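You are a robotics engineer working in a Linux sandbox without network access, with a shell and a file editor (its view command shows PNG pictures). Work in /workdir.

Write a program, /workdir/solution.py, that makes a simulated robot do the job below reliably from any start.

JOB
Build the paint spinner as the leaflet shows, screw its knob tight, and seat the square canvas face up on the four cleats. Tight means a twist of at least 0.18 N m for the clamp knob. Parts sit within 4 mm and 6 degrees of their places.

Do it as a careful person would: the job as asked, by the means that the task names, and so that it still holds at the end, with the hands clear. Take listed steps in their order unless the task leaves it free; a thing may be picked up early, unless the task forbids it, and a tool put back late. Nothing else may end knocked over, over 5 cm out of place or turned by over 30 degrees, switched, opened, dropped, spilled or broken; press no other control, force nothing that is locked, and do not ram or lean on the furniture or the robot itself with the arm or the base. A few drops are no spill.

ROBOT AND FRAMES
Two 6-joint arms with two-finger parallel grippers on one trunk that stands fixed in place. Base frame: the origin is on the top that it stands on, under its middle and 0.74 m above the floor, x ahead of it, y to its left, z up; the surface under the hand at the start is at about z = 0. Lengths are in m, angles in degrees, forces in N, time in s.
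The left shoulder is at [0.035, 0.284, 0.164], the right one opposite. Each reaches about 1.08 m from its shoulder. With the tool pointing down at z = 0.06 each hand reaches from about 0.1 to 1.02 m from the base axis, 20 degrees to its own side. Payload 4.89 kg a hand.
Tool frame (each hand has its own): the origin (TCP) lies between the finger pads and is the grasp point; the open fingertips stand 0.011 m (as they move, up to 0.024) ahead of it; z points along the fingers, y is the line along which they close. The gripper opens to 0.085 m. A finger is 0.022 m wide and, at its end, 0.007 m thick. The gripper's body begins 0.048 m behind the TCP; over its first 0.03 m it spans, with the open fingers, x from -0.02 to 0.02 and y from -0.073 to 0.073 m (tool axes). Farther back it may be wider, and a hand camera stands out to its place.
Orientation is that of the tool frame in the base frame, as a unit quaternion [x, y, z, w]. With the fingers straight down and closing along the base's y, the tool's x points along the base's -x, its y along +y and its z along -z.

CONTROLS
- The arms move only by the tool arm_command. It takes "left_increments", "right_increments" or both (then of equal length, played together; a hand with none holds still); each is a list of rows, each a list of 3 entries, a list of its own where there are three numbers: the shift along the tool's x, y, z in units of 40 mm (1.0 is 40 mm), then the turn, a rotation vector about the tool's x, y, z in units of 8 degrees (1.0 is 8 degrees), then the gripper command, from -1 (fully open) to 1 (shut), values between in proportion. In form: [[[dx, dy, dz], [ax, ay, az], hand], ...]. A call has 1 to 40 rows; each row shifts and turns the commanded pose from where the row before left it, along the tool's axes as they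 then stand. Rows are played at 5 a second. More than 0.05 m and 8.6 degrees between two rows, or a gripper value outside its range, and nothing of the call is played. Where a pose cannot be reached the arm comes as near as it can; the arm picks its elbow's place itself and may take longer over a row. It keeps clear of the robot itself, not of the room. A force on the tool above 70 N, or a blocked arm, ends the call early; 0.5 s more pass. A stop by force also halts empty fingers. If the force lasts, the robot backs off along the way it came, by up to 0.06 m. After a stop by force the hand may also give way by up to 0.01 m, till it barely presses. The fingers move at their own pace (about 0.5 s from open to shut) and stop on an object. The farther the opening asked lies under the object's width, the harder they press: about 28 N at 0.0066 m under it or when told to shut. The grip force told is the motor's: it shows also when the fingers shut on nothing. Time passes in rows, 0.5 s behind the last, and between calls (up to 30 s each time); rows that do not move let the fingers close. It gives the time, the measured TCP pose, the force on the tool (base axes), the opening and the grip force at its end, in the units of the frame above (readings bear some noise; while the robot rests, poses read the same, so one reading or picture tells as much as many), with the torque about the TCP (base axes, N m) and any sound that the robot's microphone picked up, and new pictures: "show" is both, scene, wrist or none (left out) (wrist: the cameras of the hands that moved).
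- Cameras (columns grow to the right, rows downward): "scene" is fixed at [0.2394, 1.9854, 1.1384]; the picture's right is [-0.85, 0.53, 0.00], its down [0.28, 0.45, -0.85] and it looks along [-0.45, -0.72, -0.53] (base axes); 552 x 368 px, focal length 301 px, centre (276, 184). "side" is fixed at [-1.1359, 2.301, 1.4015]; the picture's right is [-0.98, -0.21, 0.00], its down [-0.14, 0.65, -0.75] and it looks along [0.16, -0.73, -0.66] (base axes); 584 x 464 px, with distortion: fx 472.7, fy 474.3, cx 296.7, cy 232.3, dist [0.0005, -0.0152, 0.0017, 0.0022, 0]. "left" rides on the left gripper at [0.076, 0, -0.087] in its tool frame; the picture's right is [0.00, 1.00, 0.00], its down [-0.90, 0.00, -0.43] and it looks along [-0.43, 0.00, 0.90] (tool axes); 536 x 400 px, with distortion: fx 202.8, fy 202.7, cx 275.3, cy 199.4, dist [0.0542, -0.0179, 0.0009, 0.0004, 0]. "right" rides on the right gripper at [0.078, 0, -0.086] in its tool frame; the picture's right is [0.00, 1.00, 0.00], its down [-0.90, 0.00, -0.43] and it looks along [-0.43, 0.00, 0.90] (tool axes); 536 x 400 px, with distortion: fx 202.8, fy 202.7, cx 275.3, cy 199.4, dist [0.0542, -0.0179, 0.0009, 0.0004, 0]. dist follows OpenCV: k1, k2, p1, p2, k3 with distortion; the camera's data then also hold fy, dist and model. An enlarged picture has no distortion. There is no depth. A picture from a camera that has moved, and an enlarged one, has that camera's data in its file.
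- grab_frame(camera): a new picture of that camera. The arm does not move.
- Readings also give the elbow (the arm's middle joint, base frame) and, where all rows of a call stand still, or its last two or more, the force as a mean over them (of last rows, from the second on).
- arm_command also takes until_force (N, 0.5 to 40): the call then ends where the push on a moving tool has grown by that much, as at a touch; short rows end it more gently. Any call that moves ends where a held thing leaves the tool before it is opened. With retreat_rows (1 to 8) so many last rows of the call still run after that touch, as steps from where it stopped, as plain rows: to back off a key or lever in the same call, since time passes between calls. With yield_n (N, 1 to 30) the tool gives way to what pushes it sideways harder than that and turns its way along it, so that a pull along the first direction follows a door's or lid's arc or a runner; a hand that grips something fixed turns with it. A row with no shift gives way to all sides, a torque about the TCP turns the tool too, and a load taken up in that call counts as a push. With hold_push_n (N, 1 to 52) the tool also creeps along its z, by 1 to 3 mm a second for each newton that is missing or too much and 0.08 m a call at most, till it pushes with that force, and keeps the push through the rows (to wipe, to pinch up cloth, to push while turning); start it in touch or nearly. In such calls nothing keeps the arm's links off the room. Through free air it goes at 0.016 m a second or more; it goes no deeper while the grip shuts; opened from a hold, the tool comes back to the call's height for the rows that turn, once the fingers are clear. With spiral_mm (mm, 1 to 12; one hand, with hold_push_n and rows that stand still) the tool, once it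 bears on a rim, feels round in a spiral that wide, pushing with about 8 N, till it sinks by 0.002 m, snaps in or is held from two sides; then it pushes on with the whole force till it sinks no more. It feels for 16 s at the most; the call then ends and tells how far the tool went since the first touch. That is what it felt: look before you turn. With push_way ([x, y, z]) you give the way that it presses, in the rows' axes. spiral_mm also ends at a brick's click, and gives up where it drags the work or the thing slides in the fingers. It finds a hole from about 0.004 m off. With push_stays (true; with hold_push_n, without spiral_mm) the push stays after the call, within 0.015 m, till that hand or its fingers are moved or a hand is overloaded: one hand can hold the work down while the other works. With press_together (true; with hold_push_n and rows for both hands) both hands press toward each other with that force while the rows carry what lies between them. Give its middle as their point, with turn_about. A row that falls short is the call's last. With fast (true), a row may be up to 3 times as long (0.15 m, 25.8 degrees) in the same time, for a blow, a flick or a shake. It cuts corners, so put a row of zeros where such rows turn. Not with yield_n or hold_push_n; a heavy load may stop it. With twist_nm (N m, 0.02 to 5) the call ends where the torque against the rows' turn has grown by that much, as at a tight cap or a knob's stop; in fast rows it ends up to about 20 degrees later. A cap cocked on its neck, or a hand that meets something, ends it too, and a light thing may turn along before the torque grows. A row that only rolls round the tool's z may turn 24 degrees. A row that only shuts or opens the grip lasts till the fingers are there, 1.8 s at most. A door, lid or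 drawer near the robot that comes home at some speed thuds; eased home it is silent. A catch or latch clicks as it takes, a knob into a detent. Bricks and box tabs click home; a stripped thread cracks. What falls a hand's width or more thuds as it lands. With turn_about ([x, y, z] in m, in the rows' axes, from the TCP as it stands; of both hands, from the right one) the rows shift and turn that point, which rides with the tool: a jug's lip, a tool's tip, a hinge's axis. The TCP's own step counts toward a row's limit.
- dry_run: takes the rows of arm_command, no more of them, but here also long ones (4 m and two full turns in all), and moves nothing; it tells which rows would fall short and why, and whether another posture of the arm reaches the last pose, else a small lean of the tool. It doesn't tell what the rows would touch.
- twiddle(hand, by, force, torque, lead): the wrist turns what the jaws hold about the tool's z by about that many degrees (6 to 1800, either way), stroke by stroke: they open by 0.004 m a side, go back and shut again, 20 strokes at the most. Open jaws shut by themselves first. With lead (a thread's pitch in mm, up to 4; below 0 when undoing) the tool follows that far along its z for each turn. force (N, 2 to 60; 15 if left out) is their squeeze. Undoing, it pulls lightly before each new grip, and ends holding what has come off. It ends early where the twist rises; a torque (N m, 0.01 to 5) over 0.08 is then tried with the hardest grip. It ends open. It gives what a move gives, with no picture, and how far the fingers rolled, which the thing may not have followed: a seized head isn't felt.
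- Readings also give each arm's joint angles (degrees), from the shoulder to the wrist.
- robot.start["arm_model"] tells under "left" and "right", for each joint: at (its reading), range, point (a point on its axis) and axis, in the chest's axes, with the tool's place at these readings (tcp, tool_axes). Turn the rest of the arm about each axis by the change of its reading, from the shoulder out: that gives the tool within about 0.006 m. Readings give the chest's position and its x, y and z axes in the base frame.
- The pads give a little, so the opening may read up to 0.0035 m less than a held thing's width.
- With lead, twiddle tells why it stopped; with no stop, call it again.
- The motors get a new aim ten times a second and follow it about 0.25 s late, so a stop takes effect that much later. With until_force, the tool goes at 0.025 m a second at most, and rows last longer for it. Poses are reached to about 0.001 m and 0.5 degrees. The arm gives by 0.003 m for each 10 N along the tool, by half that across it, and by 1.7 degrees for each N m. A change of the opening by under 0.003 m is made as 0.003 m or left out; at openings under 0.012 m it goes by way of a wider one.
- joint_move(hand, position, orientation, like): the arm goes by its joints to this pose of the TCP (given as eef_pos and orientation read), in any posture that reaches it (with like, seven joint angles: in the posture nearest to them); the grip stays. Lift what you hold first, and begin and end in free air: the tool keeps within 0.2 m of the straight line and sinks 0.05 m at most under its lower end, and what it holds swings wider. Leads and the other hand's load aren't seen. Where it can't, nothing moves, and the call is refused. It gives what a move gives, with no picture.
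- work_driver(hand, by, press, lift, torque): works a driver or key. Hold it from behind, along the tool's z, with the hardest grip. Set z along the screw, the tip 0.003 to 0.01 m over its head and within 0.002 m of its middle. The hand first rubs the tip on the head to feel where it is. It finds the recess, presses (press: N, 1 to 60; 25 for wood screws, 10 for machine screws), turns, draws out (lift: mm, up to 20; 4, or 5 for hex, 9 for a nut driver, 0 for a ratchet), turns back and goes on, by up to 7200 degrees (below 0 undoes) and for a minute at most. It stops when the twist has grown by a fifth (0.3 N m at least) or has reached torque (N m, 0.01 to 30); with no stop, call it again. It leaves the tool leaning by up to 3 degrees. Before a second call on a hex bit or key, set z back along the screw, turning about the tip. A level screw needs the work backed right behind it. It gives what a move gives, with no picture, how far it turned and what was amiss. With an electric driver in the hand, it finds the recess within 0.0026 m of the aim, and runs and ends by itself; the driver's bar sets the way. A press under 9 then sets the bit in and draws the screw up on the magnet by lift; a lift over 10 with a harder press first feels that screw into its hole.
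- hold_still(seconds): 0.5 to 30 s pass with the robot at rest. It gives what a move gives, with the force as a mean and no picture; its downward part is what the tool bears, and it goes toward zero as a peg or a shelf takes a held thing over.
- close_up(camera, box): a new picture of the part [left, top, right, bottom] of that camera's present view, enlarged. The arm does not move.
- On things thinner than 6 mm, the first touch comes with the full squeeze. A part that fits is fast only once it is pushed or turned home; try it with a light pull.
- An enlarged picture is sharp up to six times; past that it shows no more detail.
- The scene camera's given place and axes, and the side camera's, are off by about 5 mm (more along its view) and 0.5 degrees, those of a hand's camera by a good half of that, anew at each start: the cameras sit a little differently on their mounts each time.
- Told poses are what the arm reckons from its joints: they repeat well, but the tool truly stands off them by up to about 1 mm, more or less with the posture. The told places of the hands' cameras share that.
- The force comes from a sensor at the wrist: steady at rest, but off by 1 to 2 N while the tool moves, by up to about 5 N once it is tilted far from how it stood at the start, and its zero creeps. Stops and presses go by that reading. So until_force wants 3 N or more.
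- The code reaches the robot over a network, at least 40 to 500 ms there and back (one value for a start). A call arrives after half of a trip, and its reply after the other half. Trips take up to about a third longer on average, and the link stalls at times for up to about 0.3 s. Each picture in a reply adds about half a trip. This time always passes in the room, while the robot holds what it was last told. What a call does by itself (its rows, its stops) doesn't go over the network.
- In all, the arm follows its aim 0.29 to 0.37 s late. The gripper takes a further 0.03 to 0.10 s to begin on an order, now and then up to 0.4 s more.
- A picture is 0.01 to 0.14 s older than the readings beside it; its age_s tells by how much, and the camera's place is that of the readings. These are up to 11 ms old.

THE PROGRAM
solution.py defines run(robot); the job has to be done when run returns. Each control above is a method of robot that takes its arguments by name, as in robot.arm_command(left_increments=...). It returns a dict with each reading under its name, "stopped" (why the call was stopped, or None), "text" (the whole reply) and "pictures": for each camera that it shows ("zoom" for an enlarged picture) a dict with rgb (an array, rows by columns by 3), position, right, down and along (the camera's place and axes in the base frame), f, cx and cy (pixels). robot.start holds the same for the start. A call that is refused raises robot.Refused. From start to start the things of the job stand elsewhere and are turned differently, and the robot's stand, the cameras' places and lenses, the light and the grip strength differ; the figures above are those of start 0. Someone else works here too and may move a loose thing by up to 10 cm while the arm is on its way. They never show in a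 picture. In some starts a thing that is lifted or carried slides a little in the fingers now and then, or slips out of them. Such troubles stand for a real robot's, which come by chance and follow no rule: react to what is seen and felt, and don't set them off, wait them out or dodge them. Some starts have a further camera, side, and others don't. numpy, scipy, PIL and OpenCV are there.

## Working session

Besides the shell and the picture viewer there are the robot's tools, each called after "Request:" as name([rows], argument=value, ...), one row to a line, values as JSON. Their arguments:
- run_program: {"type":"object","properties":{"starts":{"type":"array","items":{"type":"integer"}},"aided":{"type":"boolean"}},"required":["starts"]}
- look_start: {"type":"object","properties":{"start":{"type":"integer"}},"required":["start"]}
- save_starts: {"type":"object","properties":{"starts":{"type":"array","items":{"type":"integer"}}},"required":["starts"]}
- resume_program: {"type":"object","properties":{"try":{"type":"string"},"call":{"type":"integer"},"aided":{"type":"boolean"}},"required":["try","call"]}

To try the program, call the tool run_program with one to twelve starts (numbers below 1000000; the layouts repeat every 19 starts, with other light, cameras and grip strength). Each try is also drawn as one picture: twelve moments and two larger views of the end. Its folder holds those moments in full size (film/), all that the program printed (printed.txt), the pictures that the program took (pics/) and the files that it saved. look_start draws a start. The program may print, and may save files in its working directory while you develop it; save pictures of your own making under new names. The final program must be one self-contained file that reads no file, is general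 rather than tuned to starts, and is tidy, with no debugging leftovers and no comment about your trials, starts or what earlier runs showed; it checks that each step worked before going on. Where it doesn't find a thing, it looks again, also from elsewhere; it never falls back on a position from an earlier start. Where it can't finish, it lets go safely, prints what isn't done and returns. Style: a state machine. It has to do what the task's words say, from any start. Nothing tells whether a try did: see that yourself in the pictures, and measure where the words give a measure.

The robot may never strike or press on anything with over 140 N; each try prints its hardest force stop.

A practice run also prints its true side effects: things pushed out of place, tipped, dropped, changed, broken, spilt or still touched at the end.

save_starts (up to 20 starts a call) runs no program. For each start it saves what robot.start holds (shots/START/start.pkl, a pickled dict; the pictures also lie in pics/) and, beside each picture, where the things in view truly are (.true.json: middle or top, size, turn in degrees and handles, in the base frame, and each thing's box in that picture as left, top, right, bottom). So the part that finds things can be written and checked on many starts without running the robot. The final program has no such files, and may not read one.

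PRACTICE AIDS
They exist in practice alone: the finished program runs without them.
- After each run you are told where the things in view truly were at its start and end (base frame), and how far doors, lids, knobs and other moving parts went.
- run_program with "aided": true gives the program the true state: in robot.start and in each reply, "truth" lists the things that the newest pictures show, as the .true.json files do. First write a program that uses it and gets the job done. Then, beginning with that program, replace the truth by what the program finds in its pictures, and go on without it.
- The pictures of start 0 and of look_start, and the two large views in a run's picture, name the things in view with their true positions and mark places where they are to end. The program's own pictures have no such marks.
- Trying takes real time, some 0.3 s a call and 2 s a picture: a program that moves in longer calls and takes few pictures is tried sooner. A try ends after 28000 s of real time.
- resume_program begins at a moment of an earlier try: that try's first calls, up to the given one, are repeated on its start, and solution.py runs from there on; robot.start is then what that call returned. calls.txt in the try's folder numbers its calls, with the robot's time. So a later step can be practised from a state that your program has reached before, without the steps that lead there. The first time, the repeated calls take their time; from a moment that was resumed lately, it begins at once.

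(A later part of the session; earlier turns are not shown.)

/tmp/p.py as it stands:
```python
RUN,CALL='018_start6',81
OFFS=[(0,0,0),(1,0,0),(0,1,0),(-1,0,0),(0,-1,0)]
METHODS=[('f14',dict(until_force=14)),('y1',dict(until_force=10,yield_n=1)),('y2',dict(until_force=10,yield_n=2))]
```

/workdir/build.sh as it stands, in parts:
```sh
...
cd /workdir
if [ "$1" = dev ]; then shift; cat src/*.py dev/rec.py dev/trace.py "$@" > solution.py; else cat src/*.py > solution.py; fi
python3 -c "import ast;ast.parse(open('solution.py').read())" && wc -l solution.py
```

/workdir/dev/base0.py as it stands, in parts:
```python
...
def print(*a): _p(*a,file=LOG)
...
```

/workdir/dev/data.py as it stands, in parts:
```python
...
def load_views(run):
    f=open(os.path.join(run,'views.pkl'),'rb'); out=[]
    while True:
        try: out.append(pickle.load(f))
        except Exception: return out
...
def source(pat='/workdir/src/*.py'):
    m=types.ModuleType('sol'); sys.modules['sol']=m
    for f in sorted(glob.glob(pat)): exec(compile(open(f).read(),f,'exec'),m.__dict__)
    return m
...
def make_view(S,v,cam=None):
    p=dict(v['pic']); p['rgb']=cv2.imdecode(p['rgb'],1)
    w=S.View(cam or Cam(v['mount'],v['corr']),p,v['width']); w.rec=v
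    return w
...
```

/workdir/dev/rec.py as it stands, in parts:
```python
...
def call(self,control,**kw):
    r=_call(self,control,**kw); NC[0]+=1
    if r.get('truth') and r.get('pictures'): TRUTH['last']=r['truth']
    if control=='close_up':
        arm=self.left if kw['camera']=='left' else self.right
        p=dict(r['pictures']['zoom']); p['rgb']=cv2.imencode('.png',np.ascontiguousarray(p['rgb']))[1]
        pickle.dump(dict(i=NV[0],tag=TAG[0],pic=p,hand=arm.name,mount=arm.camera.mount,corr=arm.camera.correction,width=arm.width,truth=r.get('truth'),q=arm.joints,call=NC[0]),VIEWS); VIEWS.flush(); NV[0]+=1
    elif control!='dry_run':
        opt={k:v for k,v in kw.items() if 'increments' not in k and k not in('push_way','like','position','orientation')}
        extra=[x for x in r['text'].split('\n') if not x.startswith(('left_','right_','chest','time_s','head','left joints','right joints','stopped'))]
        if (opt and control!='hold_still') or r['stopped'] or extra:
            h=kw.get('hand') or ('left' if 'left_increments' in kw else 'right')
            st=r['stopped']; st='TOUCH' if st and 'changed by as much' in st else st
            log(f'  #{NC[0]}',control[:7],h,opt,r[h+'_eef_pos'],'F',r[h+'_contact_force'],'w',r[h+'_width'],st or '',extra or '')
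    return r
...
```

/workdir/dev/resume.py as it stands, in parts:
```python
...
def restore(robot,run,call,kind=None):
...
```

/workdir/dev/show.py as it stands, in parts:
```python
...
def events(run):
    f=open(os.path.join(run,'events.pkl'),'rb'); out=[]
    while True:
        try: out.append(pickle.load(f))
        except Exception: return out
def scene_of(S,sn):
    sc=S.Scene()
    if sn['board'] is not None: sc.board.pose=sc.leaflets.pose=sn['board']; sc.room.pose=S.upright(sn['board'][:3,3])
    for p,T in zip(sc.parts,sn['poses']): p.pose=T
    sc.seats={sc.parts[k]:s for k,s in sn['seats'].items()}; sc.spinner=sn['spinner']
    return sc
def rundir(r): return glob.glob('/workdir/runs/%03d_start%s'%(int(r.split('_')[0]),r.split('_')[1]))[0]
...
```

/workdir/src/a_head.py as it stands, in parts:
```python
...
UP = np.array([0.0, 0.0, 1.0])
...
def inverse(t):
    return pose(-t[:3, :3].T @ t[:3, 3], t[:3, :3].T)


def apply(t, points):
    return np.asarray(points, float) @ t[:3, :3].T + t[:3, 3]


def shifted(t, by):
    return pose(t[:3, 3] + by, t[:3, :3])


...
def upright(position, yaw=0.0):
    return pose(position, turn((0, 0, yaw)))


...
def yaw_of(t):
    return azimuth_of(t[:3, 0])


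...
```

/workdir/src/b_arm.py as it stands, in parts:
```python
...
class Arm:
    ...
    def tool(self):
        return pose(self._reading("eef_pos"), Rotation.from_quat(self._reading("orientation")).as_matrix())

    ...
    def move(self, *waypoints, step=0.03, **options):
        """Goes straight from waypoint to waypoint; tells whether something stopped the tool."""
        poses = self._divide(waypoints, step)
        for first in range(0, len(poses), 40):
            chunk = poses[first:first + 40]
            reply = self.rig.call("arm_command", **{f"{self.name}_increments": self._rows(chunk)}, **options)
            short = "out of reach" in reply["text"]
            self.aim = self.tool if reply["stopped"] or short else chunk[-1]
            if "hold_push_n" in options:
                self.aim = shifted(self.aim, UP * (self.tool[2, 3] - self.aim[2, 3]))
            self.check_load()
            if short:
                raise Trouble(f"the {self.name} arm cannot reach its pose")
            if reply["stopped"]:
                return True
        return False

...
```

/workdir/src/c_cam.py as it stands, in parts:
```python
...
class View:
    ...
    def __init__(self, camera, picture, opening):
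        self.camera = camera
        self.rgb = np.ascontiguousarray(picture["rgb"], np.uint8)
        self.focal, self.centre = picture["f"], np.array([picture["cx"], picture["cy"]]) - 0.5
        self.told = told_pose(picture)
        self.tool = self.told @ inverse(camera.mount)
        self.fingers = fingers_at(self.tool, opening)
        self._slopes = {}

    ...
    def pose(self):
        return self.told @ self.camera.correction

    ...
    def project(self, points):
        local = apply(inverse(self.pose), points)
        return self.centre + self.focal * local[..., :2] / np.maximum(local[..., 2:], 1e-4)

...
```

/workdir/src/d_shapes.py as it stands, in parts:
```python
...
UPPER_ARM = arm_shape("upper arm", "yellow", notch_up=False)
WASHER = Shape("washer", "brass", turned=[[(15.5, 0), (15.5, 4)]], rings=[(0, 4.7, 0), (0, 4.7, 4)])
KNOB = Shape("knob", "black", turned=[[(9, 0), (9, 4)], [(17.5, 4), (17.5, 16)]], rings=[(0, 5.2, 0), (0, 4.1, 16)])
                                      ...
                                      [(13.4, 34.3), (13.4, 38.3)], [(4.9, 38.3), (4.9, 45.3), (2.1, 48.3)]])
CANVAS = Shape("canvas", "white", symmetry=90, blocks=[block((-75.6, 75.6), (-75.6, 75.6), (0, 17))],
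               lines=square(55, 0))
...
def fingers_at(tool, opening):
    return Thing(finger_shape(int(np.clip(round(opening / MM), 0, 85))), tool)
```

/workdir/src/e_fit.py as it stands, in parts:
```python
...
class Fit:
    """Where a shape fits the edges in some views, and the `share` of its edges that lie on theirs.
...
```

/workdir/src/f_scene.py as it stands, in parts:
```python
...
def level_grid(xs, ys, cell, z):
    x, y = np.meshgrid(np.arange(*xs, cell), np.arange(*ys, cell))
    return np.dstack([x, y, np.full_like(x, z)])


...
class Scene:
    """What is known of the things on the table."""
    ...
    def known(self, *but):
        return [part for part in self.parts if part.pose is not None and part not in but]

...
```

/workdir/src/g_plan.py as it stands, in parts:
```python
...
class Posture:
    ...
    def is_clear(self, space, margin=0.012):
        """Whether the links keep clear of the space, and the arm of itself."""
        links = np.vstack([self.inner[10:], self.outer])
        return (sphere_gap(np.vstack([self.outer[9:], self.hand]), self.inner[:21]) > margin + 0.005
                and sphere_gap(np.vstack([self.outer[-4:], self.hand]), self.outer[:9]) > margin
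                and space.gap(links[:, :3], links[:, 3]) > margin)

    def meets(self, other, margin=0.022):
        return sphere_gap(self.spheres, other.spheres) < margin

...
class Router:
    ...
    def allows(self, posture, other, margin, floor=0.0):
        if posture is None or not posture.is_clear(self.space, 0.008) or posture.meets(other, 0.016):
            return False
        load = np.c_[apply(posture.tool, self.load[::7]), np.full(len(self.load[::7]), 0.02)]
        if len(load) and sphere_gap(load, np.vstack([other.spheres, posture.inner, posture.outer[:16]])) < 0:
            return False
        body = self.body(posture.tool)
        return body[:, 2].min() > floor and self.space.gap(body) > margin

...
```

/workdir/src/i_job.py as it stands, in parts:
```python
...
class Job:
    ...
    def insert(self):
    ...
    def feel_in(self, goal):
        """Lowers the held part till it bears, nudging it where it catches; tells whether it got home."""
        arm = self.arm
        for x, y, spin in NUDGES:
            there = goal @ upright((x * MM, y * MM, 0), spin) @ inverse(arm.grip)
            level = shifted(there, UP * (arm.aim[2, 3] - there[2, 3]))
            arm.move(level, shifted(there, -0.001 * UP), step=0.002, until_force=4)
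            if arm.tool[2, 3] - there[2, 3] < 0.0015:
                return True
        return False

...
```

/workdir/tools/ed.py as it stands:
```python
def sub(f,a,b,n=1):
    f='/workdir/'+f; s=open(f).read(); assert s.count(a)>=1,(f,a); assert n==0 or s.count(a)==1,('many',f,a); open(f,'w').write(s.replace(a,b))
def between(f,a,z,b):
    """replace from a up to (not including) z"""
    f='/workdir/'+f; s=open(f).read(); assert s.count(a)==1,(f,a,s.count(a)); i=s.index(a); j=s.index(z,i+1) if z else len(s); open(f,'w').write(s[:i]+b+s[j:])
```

```bash
cd /workdir && cat dev/t_dims.py; PYTHONPATH=tools python3 - <<'E'
from ed import *
sub('src/g_plan.py','self.inner[:21]) > margin + 0.005','self.inner[:21]) > margin + 0.018')
sub('src/g_plan.py','def meets(self, other, margin=0.022)','def meets(self, other, margin=0.024)')
sub('src/g_plan.py','posture.meets(other, 0.016)','posture.meets(other, 0.019)')
E
python3 dev/show.py 18_4:46,53,41,21 2x800
```

```text
import sys,time,pickle; sys.path.insert(0,'/workdir/dev')
from data import *
S=source(); C=pickle.load(open('/workdir/dev/corr.pkl','rb'))
Shape,Solid,MM=S.Shape,S.Solid,1e-3
def bearing(r,h,c,rh,b0,b1): return Shape('b',turned=[[(r-c,0),(r,c),(r,h-c),(r-c,h)]],rings=[(0,rh,0),(0,rh,h),(0,r,b0),(0,r,b1)])
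def washer(r,h,rh): return Shape('w',turned=[[(r,0),(r,h)]],rings=[(0,rh,h)])
def knob(r,z0,h,rh): return Shape('k',turned=[[(9,0),(9,z0)],[(r,z0),(r,h)]],rings=[(0,rh,h)])
def cleat(r0,z0,rp,z1,rb,z2,rf,z3,rn,z4,rt,z5): return Shape('c',turned=[[(r0,0),(rp,z0),(rp,z1)],[(rb,z1),(rb,z2)],[(rf,z2),(rf,z3)],[(rn,z3),(rn,z4),(rt,z5)]])
def hub(rb,z0,rd,z1,rs,z2,rt,z3,i0,o0,z4,i1,o1,z5):
    return Shape('h',turned=[[(rb,0),(rb,z0)],[(rd,z0),(rd,z1)],[(rs,z1),(rs,z2),(rt,z3)]],blocks=[Solid(np.array([(a*x,b*y,z) for i,o,z in((i0,o0,z1),(i0,o0,z4),(i1,o1,z5)) for x,y in((i,i),(i,o),(o,i))])*MM) for a in(-1,1) for b in(-1,1)])
def canvas(a,h): return Shape('c',blocks=[S.block((-a,a),(-a,a),(0,h))])
M={'thrust bearing':(S.BEARING,bearing,[16,10,.5,7.5,3,7]),'brass washer':(S.WASHER,washer,[15.5,4,5.5]),'clamp knob':(S.KNOB,knob,[17.5,4,16,4.2]),
 'canvas cleat':(S.CLEAT,cleat,[2.75,1.5,3.95,11,9.5,34,13.5,38.5,5,45.3,2.25,48.3]),'spinner hub':(S.HUB,hub,[15,25,29,32,4,58.5,3,59.5,11.5,26.5,40,14,24,42.5]),'square canvas':(S.CANVAS,canvas,[76,17])}
exec(open('/workdir/dev/t_parts.py').read().split('SH=')[1].split('\n',1)[1].split('ims=[]')[0])
def tune(make,x,items,lee):
    def score(x):
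        sh=make(*x); F=[S.Fit(v,sh,g,lee,sc,reach=0) for v,g,sc in items]; return np.mean([f.share for f in F]),F
    x=np.array(x,float); best,F=score(x); b0=best
    for st in(.8,.4,.2):
        for i in range(len(x)):
            for d in(st,-st):
                ok=False
                while 1:
                    y=x.copy(); y[i]+=d
                    if y[i]<=0.05: break
                    try: sc,F2=score(y)
                    except Exception: break
                    if sc>best+3e-4: best,x,F,ok=sc,y,F2,True
                    else: break
                if ok: break
    print(make.__name__,'%.3f->%.3f'%(b0,best),dict(zip(make.__code__.co_varnames,np.round(x,2).tolist())),flush=True)
if __name__=='__main__':
  for name in sys.argv[1].split(','):
    sh,make,x=M[name]; items=[]; sh2=make(*x)
    for s in ((0,5,10,17,1) if 'cleat' in name else (17,1,2) if 'hub' in name else (7,11,2,14,0,1,3)):
        R=load_views(survey_run(s)); T=all_truth(R)
        for r in [r for r in R if r['tag']=='zoom:'+name]:
            v=make_view(S,r,Cam(r['mount'],C[s,r['hand']]))
            t=min((t for t in T if t['name']==name),key=lambda t:np.linalg.norm(v.project(t['centre'])-(268,200))); c=np.array(t['centre'])
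            G=S.search(v,sh2,[S.pose(c-Q@sh.middle,Q) for Q in rots(sh,t)],0.005,keep=3)
            f=max((S.Fit([v],sh2,g,(.003,.003,.0005,4,4,6)) for g in G),key=lambda f:f.share); items.append(([v],f.pose,()))
    tune(make,x,items,(.003,.003,.0005,1,1,6))
```

View /tmp/m.png

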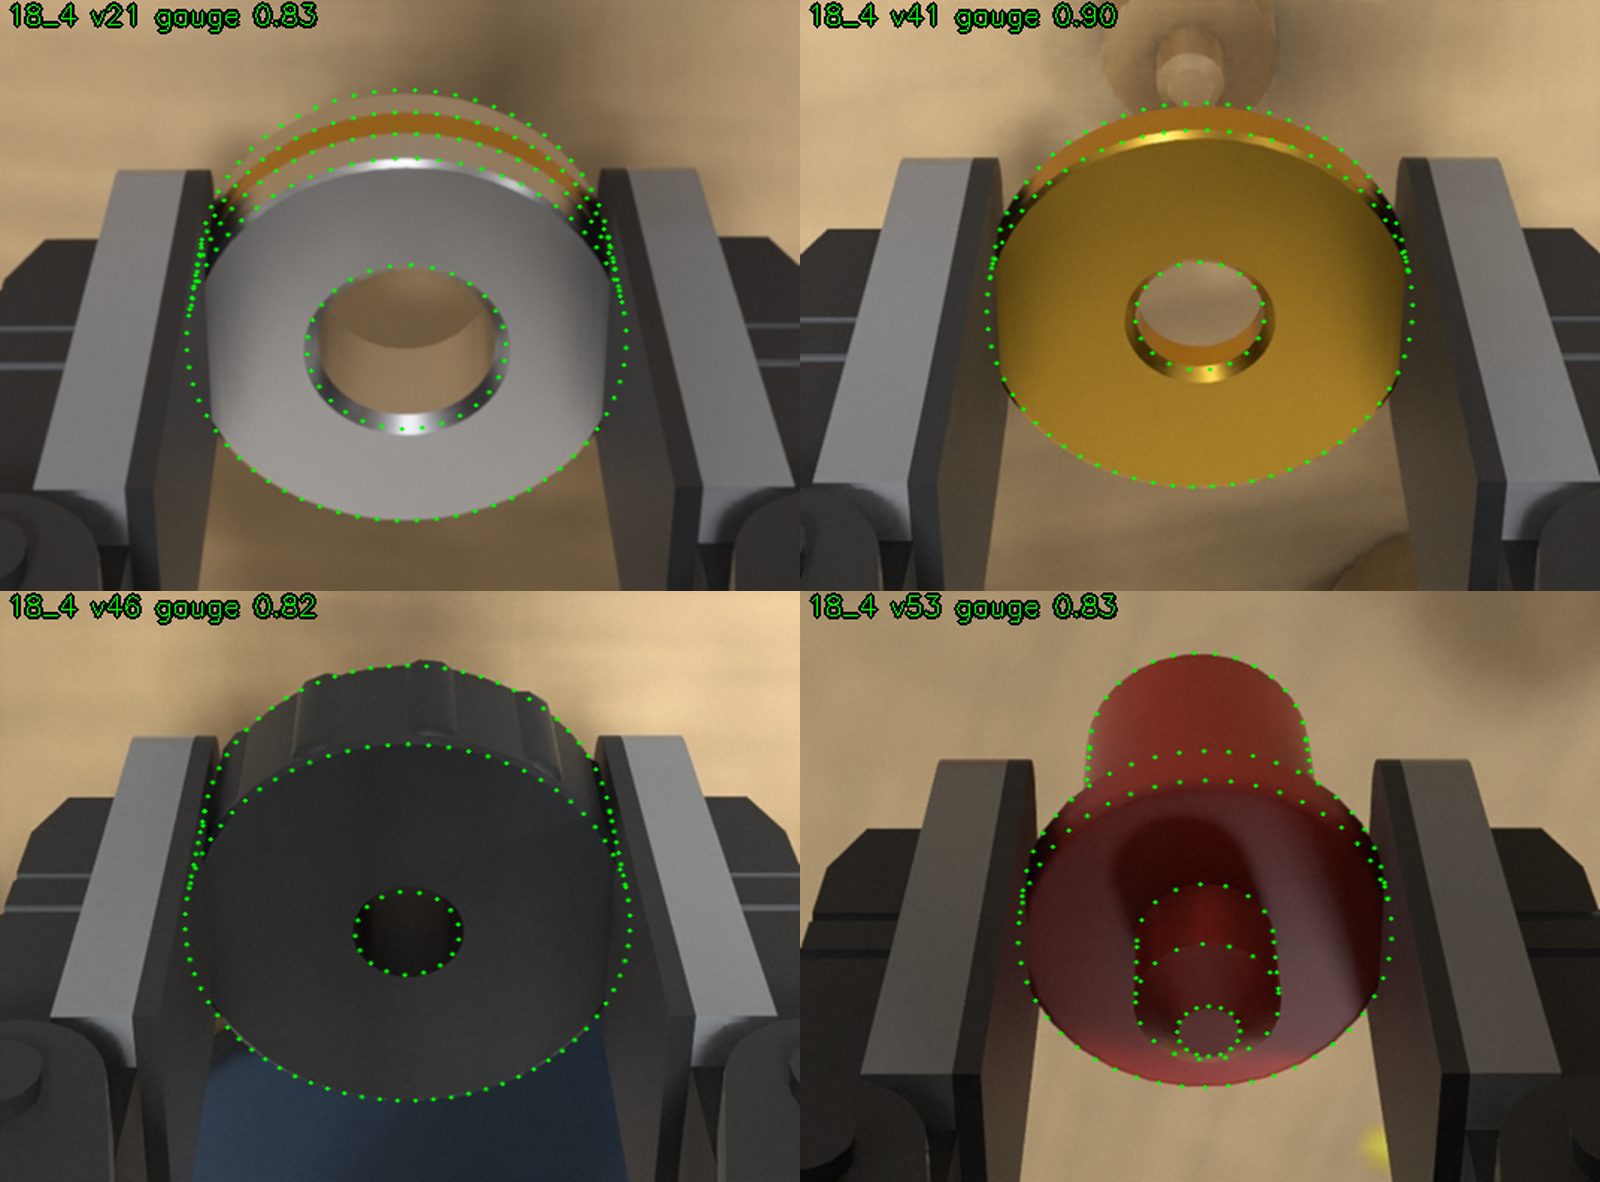

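```bash
cd /workdir && export OMP_NUM_THREADS=1 OPENBLAS_NUM_THREADS=1 && PYTHONPATH=tools python3 - <<'E'
from ed import *
sub('src/c_cam.py','self.fingers = fingers_at(self.tool, opening)','self.fingers = fingers_at(self.tool, opening - 1.5 * MM)')
E
cat > dev/t_dims2.py <<'E'
import sys,time,pickle; sys.path.insert(0,'/workdir/dev')
from show import *
from multiprocessing import Pool
S=source(); cv2.setNumThreads(1)
Shape,Solid,MM=S.Shape,S.Solid,1e-3
def bearing(r,c,rh,b0,b1): return Shape('b',turned=[[(r-c,0),(r,c),(r,10-c),(r-c,10)]],rings=[(0,rh,10),(0,r,b0),(0,r,b1)])
def washer(r,c,rh): return Shape('w',turned=[[(r-c,0),(r,c),(r,4-c),(r-c,4)]],rings=[(0,rh,4)])
def knob(r,z0,r2,rh): return Shape('k',turned=[[(9,0),(9,z0)],[(r,z0),(r2,16)]],rings=[(0,rh,16)])
def cleat(z1,rb,z2,rf,rf2,z3,rn,z4,rt,z5): return Shape('c',turned=[[(2.5,0),(3.9,1.7),(3.9,z1)],[(rb,z1),(rb,z2)],[(rf,z2),(rf2,z3)],[(rn,z3),(rn,z4),(rt,z5)]])
M={'bearing':(bearing,[16,.6,7.5,3.4,6.6]),'washer':(washer,[15.5,.5,5.5]),'knob':(knob,[17.6,4,17.3,4.3]),'cleat':(cleat,[11,9.3,34.3,13.4,13.2,38.3,4.9,45.3,2.1,48.3])}
def items_of(name,runs):
    out=[]
    for d in runs:
        R=load_views(d); last=None
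        for e in events(d):
            if e['kind'] in('inspect','gauge','is_seated') and e['share']>.5:
                sc=scene_of(S,e['after' if e['kind']!='gauge' else 'before']); p=sc.parts[e['part']]
                if p.name==name and p.pose is not None and (e['kind']!='gauge' or last=='inspect'):
                    T=p.pose.copy()
                    if e['kind']=='is_seated':
                        if name=='knob' or not e['result']: continue
                        T=S.upright(T[:3,3],S.yaw_of(T)); T[2,3]=0.009+[s for s in S.LEAFLET if s.shape is p.shape][0].seat[2,3]
                    out.append((e['kind'],[make_view(S,R[e['v0'] if e['v1']>e['v0'] else e['v1']-1])],T,sc.known(p)))
                last=e['kind']
    return out
def bias(sh,items):
    B={}
    for k,v,g,sc in items:
        f=S.Fit(v,sh,g,(.003,.003,.003,1,1,1),sc); B.setdefault(k,[]).append((f.pose[2,3]-g[2,3])*1e3)
    return {k:'%.2f+-%.2f'%(np.median(b),np.std(b)) for k,b in B.items()}
def tune(name):
    make,x=M[name]; items=items_of(name,RUNS)[:24]
    def score(x):
        sh=make(*x); return np.mean([S.Fit(v,sh,g,(.003,.003,.00005,.5,.5,0),sc,reach=0.001).share for k,v,g,sc in items])
    x=np.array(x,float); best=b0=score(x); o=[name,'now',bias([p for p in S.Scene().parts if p.name==name][0].shape,items),'\n start',bias(make(*x),items)]
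    for st in(.3,.1):
        for i in range(len(x)):
            for d in(st,-st):
                ok=False
                while 1:
                    y=x.copy(); y[i]+=d
                    if y[i]<=0.05: break
                    sc=score(y)
                    if sc>best+3e-4: best,x,ok=sc,y,True
                    else: break
                if ok: break
    return o+['\n %.3f->%.3f'%(b0,best),dict(zip(make.__code__.co_varnames,np.round(x,2).tolist())),bias(make(*x),items)]
if __name__=='__main__':
    RUNS=sorted(glob.glob(sys.argv[1]))
    with Pool(2) as P:
        for o in P.map(tune,list(M)): print(*o)
E
time python3 dev/t_dims2.py 'runs/01[78]_*'
```

```text
bearing now {'inspect': '-0.05+-0.26', 'gauge': '-0.14+-0.18', 'is_seated': '0.97+-0.75'} 
 start {'inspect': '0.43+-0.13', 'gauge': '0.84+-0.14', 'is_seated': '0.86+-0.32'} 
 0.833->0.892 {'r': 16.0, 'c': 0.4, 'rh': 7.4, 'b0': 3.1, 'b1': 6.0} {'inspect': '-0.25+-0.17', 'gauge': '0.15+-0.13', 'is_seated': '0.65+-0.30'}
washer now {'inspect': '-1.54+-0.90', 'gauge': '-1.87+-0.82', 'is_seated': '-0.57+-0.57'} 
 start {'inspect': '-0.05+-0.85', 'gauge': '-0.25+-0.81', 'is_seated': '-0.14+-1.10'} 
 0.857->0.891 {'r': 15.4, 'c': 0.1, 'rh': 5.3} {'inspect': '0.07+-0.82', 'gauge': '-0.43+-0.84', 'is_seated': '-1.06+-1.46'}
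knob now {'inspect': '-0.59+-1.22', 'gauge': '-0.62+-0.50'} 
 start {'inspect': '0.68+-1.27', 'gauge': '-0.70+-0.70'} 
 0.811->0.819 {'r': 17.6, 'z0': 4.6, 'r2': 17.3, 'rh': 4.3} {'inspect': '0.76+-1.19', 'gauge': '-0.01+-0.50'}
cleat now {'inspect': '-2.42+-0.06', 'gauge': '-2.19+-0.15', 'is_seated': '-2.53+-0.00'} 
 start {'inspect': '-1.13+-0.08', 'gauge': '-1.61+-0.20', 'is_seated': '-1.10+-0.00'} 
 0.840->0.878 {'z1': 12.2, 'rb': 9.2, 'z2': 35.1, 'rf': 13.4, 'rf2': 13.2, 'z3': 38.3, 'rn': 4.9, 'z4': 45.6, 'rt': 2.0, 'z5': 48.4} {'inspect': '-0.05+-0.08', 'gauge': '-0.26+-0.13', 'is_seated': '-0.39+-0.00'}
real	0m8.182s
user	0m12.905s
sys	0m0.678s
```

```bash
cd /workdir && PYTHONPATH=tools python3 - <<'E'
from ed import *
between('src/d_shapes.py','WASHER = Shape(','CANVAS = Shape(','''WASHER = Shape("washer", "brass", turned=[[(15, 0), (15.5, 0.5), (15.5, 3.5), (15, 4)]],
               rings=[(0, 5.5, 0), (0, 5.5, 4)])
KNOB = Shape("knob", "black", turned=[[(9, 0), (9, 4.6)], [(17.6, 4.6), (17.3, 16)]], rings=[(0, 5.2, 0), (0, 4.3, 16)])
CLEAT = Shape("cleat", "red", turned=[[(2.5, 0), (3.9, 1.7), (3.9, 12)], [(9.2, 12), (9.2, 35.1)],
                                      [(13.4, 35.1), (13.2, 38.3)], [(4.9, 38.3), (4.9, 45.6), (2, 48.4)]])
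''')
sub('src/b_arm.py','''            self.aim = self.tool if reply["stopped"] or short else chunk[-1]
            if "hold_push_n" in options:
                self.aim = shifted(self.aim, UP * (self.tool[2, 3] - self.aim[2, 3]))
''','''            self.aim = self.tool if reply["stopped"] or short or "yield_n" in options else chunk[-1]
''')
sub('src/i_job.py','''            arm.move(level, shifted(there, -0.001 * UP), step=0.002, until_force=4)
''','''            arm.move(level)
            arm.move(there, step=0.002, until_force=9, yield_n=1.5)
''')
sub('dev/rec.py',"if (opt and control!='hold_still') or","if opt or")
E
cat > dev/x_go.py <<'E'
def run(robot):
    job=restore(robot,RUN,CALL); job.start=lambda: STATE; job.run()
E
echo "RUN,CALL,STATE='018_start4',216,State.CARRY" > /tmp/p.py; ./build.sh dev dev/resume.py /tmp/p.py dev/x_go.py
```

```text
1921 solution.py
```

Request:
resume_program(try="018_start4", call=216, aided=true)

```text
start 4: the program ran to its end; ended at 777 s after 124 calls; force stops 0; side effects: sp cleat3 is still touched; picture: runs/021_start4/film.png
truly, at the start (base frame, m): spinner foot middle [0.32, 0.065, 0.037], turned -90.0 degrees; thrust bearing middle [0.238, 0.192, 0.014], turned -71.0 degrees; spinner hub middle [0.204, 0.37, 0.039], turned -35.0 degrees; lower arm middle [0.346, 0.432, 0.015], turned 75.0 degrees; upper arm middle [0.445, 0.376, 0.015], turned -86.0 degrees; brass washer middle [0.245, -0.115, 0.019], turned -90.0 degrees; canvas cleat middle [0.461, 0.167, 0.033], turned -105.0 degrees; canvas cleat middle [0.402, -0.254, 0.033], turned 4.0 degrees; canvas cleat middle [0.494, -0.184, 0.033], turned -19.0 degrees; canvas cleat middle [0.375, -0.308, 0.033], turned 175.0 degrees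; square canvas middle [0.44, -0.185, 0.085], turned -90.0 degrees; clamp knob middle [0.206, 0.042, 0.017], turned -63.0 degrees; mailer leaflet middle [0.624, 0.585, 0.133], turned -90.0 degrees; spinner leaflet middle [0.63, 0.065, 0.133], turned -90.0 degrees; spinner board middle [0.355, 0.065, 0.017], turned -90.0 degrees
truly, at the end (base frame, m): spinner foot middle [0.32, 0.066, 0.037], turned -90.0 degrees; thrust bearing middle [0.32, 0.066, 0.038], turned -35.0 degrees; spinner hub middle [0.321, 0.066, 0.073], turned 146.0 degrees; lower arm middle [0.32, 0.065, 0.081], turned 57.0 degrees; upper arm middle [0.321, 0.065, 0.081], turned -33.0 degrees; brass washer middle [0.321, 0.065, 0.089], turned -136.0 degrees; canvas cleat middle [0.266, 0.396, 0.021], turned -123.0 degrees; canvas cleat middle [0.402, -0.254, 0.033], turned 4.0 degrees; canvas cleat middle [0.288, 0.006, 0.171], turned -73.0 degrees; square canvas middle [0.44, -0.185, 0.085], turned -90.0 degrees; clamp knob middle [0.321, 0.066, 0.099], turned -151.0 degrees; spinner board middle [0.355, 0.065, 0.017], turned -90.0 degrees; spinner leaflet middle [0.63, 0.065, 0.133], turned -90.0 degrees
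INSERT: the cleat did not go onto its seat
INSERT: the cleat did not go onto its seat
INSERT: the cleat did not go onto its seat
INSERT: the cleat did not go onto its seat
INSERT: the cleat did not go onto its seat
INSERT: the cleat did not go onto its seat
INSERT: the cleat did not go onto its seat
INSERT: the cleat did not go onto its seat
INSERT: the cleat did not go onto its seat
INSERT: the cleat did not go onto its seat
INSERT: the cleat did not go onto its seat
Not done: cleat, cleat, cleat, canvas
```

```bash
cd /workdir && grep -v "^[A-Z_]* .*#.* cpu\|until_force': [51]" runs/021_start4/log.txt | cut -c1-260 | head -70
```

```text
  #1 hold_st right {'seconds': 0.5} [0.2847, 0.0041, 0.2006] F [0.2, -0.4, -0.3] w 0.027  
    gauge v0 sh 0.85  cleat [285.8   4.9 174.7] t1 y107 | err [-0.2 -0.1  0.7] t0 y-72.0 d [ 0.6 -0.  -2.3] r [ 0.   0.5 -0. ] w 27.0
    gauge v1 sh 0.86  cleat [287.4   5.1 172.4] t0 y107 | err [-0.6  0.1  0.4] t1 y-72.0 d [-0.1 -0.2  0.4] r [-0.2 -0.1  0. ] w 27.0
    locate v2 sh 0.68  hub [321.1  65.8  72.7] t0 y62 | err [ 1.1  0.8 -0.3] t0 y151.0 
  #224 hold_st right {'seconds': 0.6} [0.2868, 0.0048, 0.1422] F [0.5, -0.1, -0.4] w 0.027  
  #226 hold_st right {'seconds': 0.6} [0.2868, 0.0041, 0.1352] F [-1.3, -2.9, 3.0] w 0.027  
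TROUBLE insert the cleat did not go onto its seat
  #229 hold_st right {'seconds': 1.0} [0.287, 0.0052, 0.1981] F [-0.2, -0.3, -0.7] w 0.027  
    gauge v3 sh 0.85  cleat [288.6   5.4 171.9] t0 y107 | err [-0.4  0.4 -0.1] t1 y-72.0 d [-0.1 -0.3 -0. ] r [ 0.1  0.1 -0. ] w 27.0
    gauge v4 sh 0.86  cleat [288.6   5.4 171.9] t0 y107 | err [-0.4  0.4 -0.1] t1 y-72.0 d [ 0.  0. -0.] r [-0.  0. -0.] w 27.0
    locate v5 sh 0.68  hub [320.9  66.4  72.7] t0 y62 | err [ 0.9  1.4 -0.3] t0 y151.0 
  #235 hold_st right {'seconds': 0.6} [0.2874, 0.0053, 0.1428] F [0.0, -0.2, -0.3] w 0.027  
  #237 hold_st right {'seconds': 0.6} [0.2873, 0.0047, 0.1348] F [-2.2, -4.3, 4.2] w 0.027  
TROUBLE insert the cleat did not go onto its seat
  #240 hold_st right {'seconds': 1.0} [0.287, 0.0056, 0.1978] F [0.1, 0.0, -1.0] w 0.027  
    gauge v6 sh 0.87  cleat [288.5   6.1 172. ] t1 y107 | err [-0.5  0.1  0. ] t1 y-72.0 d [-0.   0.2 -0.5] r [ 0.   0.7 -0. ] w 27.0
    gauge v7 sh 0.86  cleat [288.5   6.2 171.7] t0 y107 | err [-0.5  0.2 -0.3] t1 y-72.0 d [0.1 0.1 0.2] r [ 0.2 -0.2 -0. ] w 27.0
    locate v8 sh 0.68  hub [320.8  66.2  72.7] t0 y62 | err [ 0.8  1.2 -0.3] t0 y151.0 
  #246 hold_st right {'seconds': 0.6} [0.2872, 0.0055, 0.1419] F [0.5, 0.0, -1.0] w 0.027  
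  #248 hold_st right {'seconds': 0.6} [0.2874, 0.0055, 0.1344] F [-0.5, -1.2, 3.3] w 0.027  
TROUBLE insert the cleat did not go onto its seat
  #251 hold_st right {'seconds': 1.0} [0.2874, 0.0053, 0.1979] F [0.0, -0.1, -1.2] w 0.027  
    gauge v9 sh 0.86  cleat [288.6   6.  172.1] t0 y107 | err [-0.4  0.   0.1] t0 y-72.0 d [ 0.4  0.1 -0.1] r [-0.1  0.4  0. ] w 27.0
    gauge v10 sh 0.85  cleat [288.7   6.  172.2] t0 y107 | err [-1.3  0.   0.2] t1 y-72.0 d [ 0.  -0.1 -0.2] r [-0. -0.  0.] w 27.0
    locate v11 sh 0.67  hub [320.8  66.3  72.7] t0 y62 | err [ 0.8  0.3 -0.3] t0 y151.0 
  #257 hold_st right {'seconds': 0.6} [0.2874, 0.0054, 0.1418] F [-0.1, 0.5, 0.2] w 0.027  
  #259 hold_st right {'seconds': 0.6} [0.2874, 0.0055, 0.1343] F [-0.3, -0.7, 3.8] w 0.027  
TROUBLE insert the cleat did not go onto its seat
  #262 hold_st right {'seconds': 1.0} [0.2872, 0.0053, 0.1977] F [0.0, 0.1, -0.6] w 0.027  
    gauge v12 sh 0.86  cleat [288.7   5.9 171.9] t0 y107 | err [-1.3 -0.1  0.9] t1 y-72.0 d [-0.1 -0.1  0.2] r [-0.  0. -0.] w 27.0
    gauge v13 sh 0.85  cleat [288.8   5.9 171.8] t0 y107 | err [-1.2 -0.1  0.8] t1 y-72.0 d [-0. -0.  0.] r [-0.  0.  0.] w 27.0
    locate v14 sh 0.68  hub [320.8  66.2  72.7] t0 y62 | err [ 0.8  0.2 -0.3] t0 y151.0 
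  #268 hold_st right {'seconds': 0.6} [0.2874, 0.0055, 0.1417] F [0.0, -0.4, -0.9] w 0.027  
  #270 hold_st right {'seconds': 0.6} [0.2875, 0.0057, 0.1344] F [-0.4, -0.9, 3.1] w 0.027  
TROUBLE insert the cleat did not go onto its seat
  #273 hold_st right {'seconds': 1.0} [0.2875, 0.0053, 0.1978] F [0.4, -0.2, -1.4] w 0.027  
    gauge v15 sh 0.85  cleat [288.9   5.9 171.9] t0 y107 | err [-1.1 -0.1  0.9] t1 y-72.0 d [0.2 0.1 0. ] r [-0.   0.1 -0. ] w 27.0
    gauge v16 sh 0.86  cleat [288.8   5.9 171.9] t0 y107 | err [-1.2 -0.1  0.9] t1 y-72.0 d [-0.1 -0.  -0. ] r [-0. -0.  0.] w 27.0
    locate v17 sh 0.68  hub [320.9  66.3  72.7] t0 y62 | err [ 0.9  0.3 -0.3] t0 y151.0 
  #279 hold_st right {'seconds': 0.6} [0.2874, 0.0054, 0.1418] F [-0.2, -0.4, -0.3] w 0.027  
  #281 hold_st right {'seconds': 0.6} [0.2874, 0.0055, 0.1344] F [-0.2, -1.1, 3.3] w 0.027  
TROUBLE insert the cleat did not go onto its seat
  #284 hold_st right {'seconds': 1.0} [0.2876, 0.0054, 0.1977] F [-0.3, 0.4, -0.6] w 0.027  
    gauge v18 sh 0.86  cleat [289.    5.8 171.9] t0 y107 | err [-1.  -0.2  0.9] t1 y-72.0 d [ 0.1 -0.1 -0. ] r [ 0.  0. -0.] w 27.0
    gauge v19 sh 0.88  cleat [289.    5.9 171.8] t0 y107 | err [-1.  -0.1  0.8] t1 y-72.0 d [-0.  0.  0.] r [-0.  0.  0.] w 27.0
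    locate v20 sh 0.67  hub [320.8  66.3  72.7] t0 y62 | err [ 0.8  0.3 -0.3] t0 y151.0 
  #292 hold_st right {'seconds': 0.6} [0.2877, 0.0047, 0.1413] F [0.2, -0.1, -0.9] w 0.027  
  #294 hold_st right {'seconds': 0.6} [0.2869, 0.0035, 0.1344] F [-2.1, -4.0, 3.9] w 0.027  
TROUBLE insert the cleat did not go onto its seat
  #297 hold_st right {'seconds': 1.0} [0.2873, 0.0043, 0.1973] F [-0.2, 1.1, -0.8] w 0.027  
    gauge v21 sh 0.86  cleat [289.    5.  171.5] t0 y107 | err [-1.  -0.   0.5] t0 y-72.0 d [-0.3  0.1 -0. ] r [-0.   0.2 -0. ] w 27.0
    gauge v22 sh 0.86  cleat [289.    4.9 171.6] t0 y108 | err [-1.  -0.1  0.6] t1 y-72.0 d [-0.  -0.1 -0.1] r [ 0.  -0.1 -0. ] w 27.0
    locate v23 sh 0.68  hub [321.   66.4  72.7] t0 y62 | err [ 1.   0.4 -0.3] t0 y151.0 
  #303 hold_st right {'seconds': 0.6} [0.2866, 0.0048, 0.1416] F [0.3, 0.5, 0.1] w 0.027  
  #305 hold_st right {'seconds': 0.6} [0.2866, 0.0038, 0.1339] F [-2.8, -5.1, 3.8] w 0.027  
TROUBLE insert the cleat did not go onto its seat
  #308 hold_st right {'seconds': 1.0} [0.2864, 0.0048, 0.1977] F [-0.2, 0.1, -1.3] w 0.027  
    gauge v24 sh 0.86  cleat [287.8   5.1 171.7] t1 y108 | err [-1.2  0.1  0.7] t0 y-72.0 d [ 0.5 -0.2  0.2] r [ 0.1  0.9 -0. ] w 27.0
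    gauge v25 sh 0.85  cleat [288.1   5.3 171.8] t0 y107 | err [-0.9  0.3  0.8] t1 y-72.0 d [-0.   0.1 -0.1] r [-0.1  0.1  0. ] w 27.0
    locate v26 sh 0.69  hub [320.8  66.4  72.7] t0 y62 | err [ 0.8  0.4 -0.3] t0 y151.0 
  #314 hold_st right {'seconds': 0.6} [0.2864, 0.0048, 0.1418] F [0.4, 0.2, -0.8] w 0.027  
  #316 hold_st right {'seconds': 0.6} [0.2856, 0.0041, 0.134] F [-2.6, -4.4, 5.0] w 0.027  
TROUBLE insert the cleat did not go onto its seat
  #319 hold_st right {'seconds': 1.0} [0.2862, 0.0047, 0.1972] F [0.5, 0.5, -1.4] w 0.027  
    gauge v27 sh 0.85  cleat [287.9   5.3 171.4] t0 y107 | err [-1.1  0.3  0.4] t0 y-72.0 d [ 0.1  0.2 -0. ] r [ 0.1  0.5 -0. ] w 27.0
    gauge v28 sh 0.86  cleat [288.    5.5 171.4] t0 y107 | err [-1.   0.5  0.4] t1 y-72.0 d [-0.   0.2 -0.1] r [-0.1 -0.1  0. ] w 27.0
    locate v29 sh 0.69  hub [321.   66.6  72.7] t0 y62 | err [ 1.   0.6 -0.3] t0 y150.0 
  #325 hold_st right {'seconds': 0.6} [0.2862, 0.0051, 0.1417] F [0.4, 0.5, -0.1] w 0.027  
  #327 hold_st right {'seconds': 0.6} [0.2858, 0.0039, 0.1334] F [-1.5, -4.8, 4.9] w 0.027  
TROUBLE insert the cleat did not go onto its seat
```

```bash
cd /workdir && export OMP_NUM_THREADS=1 && cat > /tmp/c.py <<'E'
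import sys; sys.path.insert(0,'/workdir/dev')
from show import *
for r,lo in(('21_4',0),('18_4',55)):
  print(r)
  for v in load_views(rundir(r))[lo:]:
    if v['tag']=='locate': print(v['i'],v['call'],[(t['name'][:5],(np.array(t['centre'])*1e3).astype(int).tolist(),t['yaw'],t['tilt']) for t in v['truth'] if t['name'] in('lower arm','canvas cleat') and t['centre'][1]>0.03])
E
python3 /tmp/c.py; grep -v "^jaw" runs/010_start1/log.txt | cut -c1-210 | head -24
```

```text
21_4
2 221 [('lower', [320, 65, 81], 62.0, 0), ('canva', [353, 125, 100], 100.0, 0)]
5 233 [('lower', [320, 65, 81], 62.0, 0), ('canva', [353, 126, 100], 100.0, 0)]
8 244 [('lower', [320, 65, 81], 62.0, 0), ('canva', [353, 126, 100], 100.0, 0)]
11 255 [('lower', [320, 65, 81], 62.0, 0), ('canva', [353, 126, 100], 100.0, 0)]
14 266 [('lower', [320, 65, 81], 62.0, 0), ('canva', [352, 126, 100], 100.0, 0)]
17 277 [('lower', [320, 65, 81], 62.0, 0), ('canva', [352, 126, 100], 100.0, 0)]
20 288 [('lower', [320, 65, 81], 62.0, 0), ('canva', [352, 126, 100], 100.0, 0)]
23 301 [('lower', [320, 65, 81], 62.0, 0), ('canva', [352, 126, 100], 100.0, 0)]
26 312 [('lower', [320, 65, 81], 62.0, 0), ('canva', [353, 126, 100], 100.0, 0)]
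29 323 [('lower', [320, 65, 81], 62.0, 0), ('canva', [353, 126, 100], 100.0, 0)]
32 334 [('lower', [320, 65, 81], 62.0, 0), ('canva', [353, 126, 100], 100.0, 0)]
18_4
55 197 [('lower', [320, 65, 81], 62.0, 0), ('canva', [352, 127, 175], 98.0, 1)]
56 206 [('lower', [320, 65, 81], 62.0, 0), ('canva', [353, 125, 100], 100.0, 0)]
60 218 [('lower', [320, 65, 81], 62.0, 0), ('canva', [353, 125, 100], 100.0, 0)]
63 232 [('lower', [320, 65, 81], 62.0, 0), ('canva', [527, 123, 18], 168.0, 75)]
66 245 [('lower', [320, 65, 81], 62.0, 0), ('canva', [527, 123, 18], 168.0, 75)]
69 257 [('lower', [320, 65, 81], 62.0, 0), ('canva', [527, 123, 18], 168.0, 75)]
72 270 [('lower', [320, 65, 81], 61.0, 0), ('canva', [527, 123, 18], 168.0, 75)]
75 285 [('lower', [320, 65, 81], 61.0, 0), ('canva', [527, 123, 18], 168.0, 75)]
78 298 [('lower', [320, 65, 81], 59.0, 0), ('canva', [527, 123, 18], 168.0, 75)]
81 309 [('lower', [320, 65, 81], 59.0, 0), ('canva', [527, 123, 18], 168.0, 75)]
84 320 [('lower', [320, 65, 81], 59.0, 0), ('canva', [527, 123, 18], 168.0, 75)]
87 334 [('lower', [320, 65, 81], 59.0, 0), ('canva', [527, 123, 18], 168.0, 75)]
90 347 [('lower', [320, 66, 81], 58.0, 0), ('canva', [527, 123, 18], 168.0, 75)]
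still right t 425.6 [0.3794, -0.0506, 0.1217] [-0.073, 0.997, 0.003, 0.006] F [0.5, 0.1, 0.5] T [-0.02, 0.08, -0.01] w 0.0485 0.1 None []
still left t 427.6 [0.3795, 0.0695, 0.0894] [0.653, 0.653, -0.269, 0.273] F [-0.1, -0.5, -1.1] T [-0.08, -0.08, 0.02] w 0.0251 0.0 None []
0 0.0 [-0.1, -0.4, -1.5] [-90.0, -105.0]
-2 -0.41 [-3.2, -1.0, -1.3] [-89.0, -103.0]
-4 -0.4 [-3.1, -1.2, -1.2] [-89.0, -101.0]
-6 -0.37 [-2.9, -1.0, -1.2] [-89.0, -99.0]
-8 -0.36 [-2.7, -1.0, -1.2] [-89.0, -97.0]
-10 -0.34 [-2.6, -0.9, -1.5] [-89.0, -95.0]
-13 -0.29 [-2.1, -0.8, -1.5] [-89.0, -92.0]
-16 -0.28 [-1.9, -0.6, -1.6] [-89.0, -90.0]
-20 -0.21 [-1.5, -0.5, -1.5] [-89.0, -85.0]
-25 -0.2 [-1.5, 0.1, -1.6] [-90.0, -80.0]
-30 -0.14 [-0.7, 0.1, -1.8] [-90.0, -75.0]
-40 -0.06 [-0.3, 0.0, -1.5] [-90.0, -65.0]
-30 0.11 [1.1, -0.3, -1.2] [-92.0, -74.0]
-20 0.2 [2.0, -0.3, -1.3] [-92.0, -84.0]
-10 0.3 [2.9, -0.6, -1.2] [-92.0, -94.0]
-5 0.38 [3.4, -0.9, -0.5] [-92.0, -98.0]
0 0.43 [3.9, -1.1, -0.7] [-92.0, -103.0]
3 0.51 [4.4, -1.0, -1.2] [-93.0, -106.0]
6 0.51 [4.4, -1.3, -0.3] [-93.0, -108.0]
9 0.54 [4.5, -1.3, -0.4] [-93.0, -111.0]
12 0.61 [5.1, -1.4, -0.7] [-93.0, -114.0]
15 0.62 [5.5, -1.2, -0.5] [-93.0, -116.0]
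```

```bash
cd /workdir && export OMP_NUM_THREADS=1
cat > /tmp/c.py <<'E'
import sys; sys.path.insert(0,'/workdir/dev')
from show import *
S=source()
for name in('lower arm','upper arm'):
  it=[]
  for r in('17_4','18_4','18_6'):
    R=load_views(rundir(r))
    for e in events(rundir(r)):
        if e['kind'] in('inspect','gauge'):
            p=scene_of(S,e['after']).parts[e['part']]
            if p.name==name:
                v=make_view(S,R[e['v0']]); T=p.pose
                if S.apply(S.inverse(T),v.eye)[0]<0: T=T@S.upright((0,0,0),180)
                it.append((v,T))
  ims=[]
  for v,T in it[:1]+it[-2:-1]:
    for z in (12,):
      g=S.level_grid((-0.02,0.1),(-0.014,0.014),0.00008,z*1e-3); im=cv2.remap(v.rgb[...,::-1].copy(),np.float32(v.project(S.apply(T,g))),None,cv2.INTER_CUBIC)
      for x in(0,47.6,68.6,89.6):
        for a in range(0,360,15): cv2.circle(im,(int((x+20+5.5*np.cos(np.radians(a)))/.08),int((14+5.5*np.sin(np.radians(a)))/.08)),2,(0,255,0),-1)
      ims.append(im); print(S.apply(S.inverse(T),v.eye))
  cv2.imwrite('/tmp/%s.png'%name[:5],np.vstack(ims))
cv2.imwrite('/tmp/m.png',np.vstack([cv2.imread('/tmp/%s.png'%n) for n in('lower','upper')]))
E
python3 /tmp/c.py
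```

```text
[0.0312 0.0022 0.1551]
[ 0.1211 -0.0005  0.1172]
[0.0333 0.0021 0.1555]
[0.0349 0.0004 0.1121]
```

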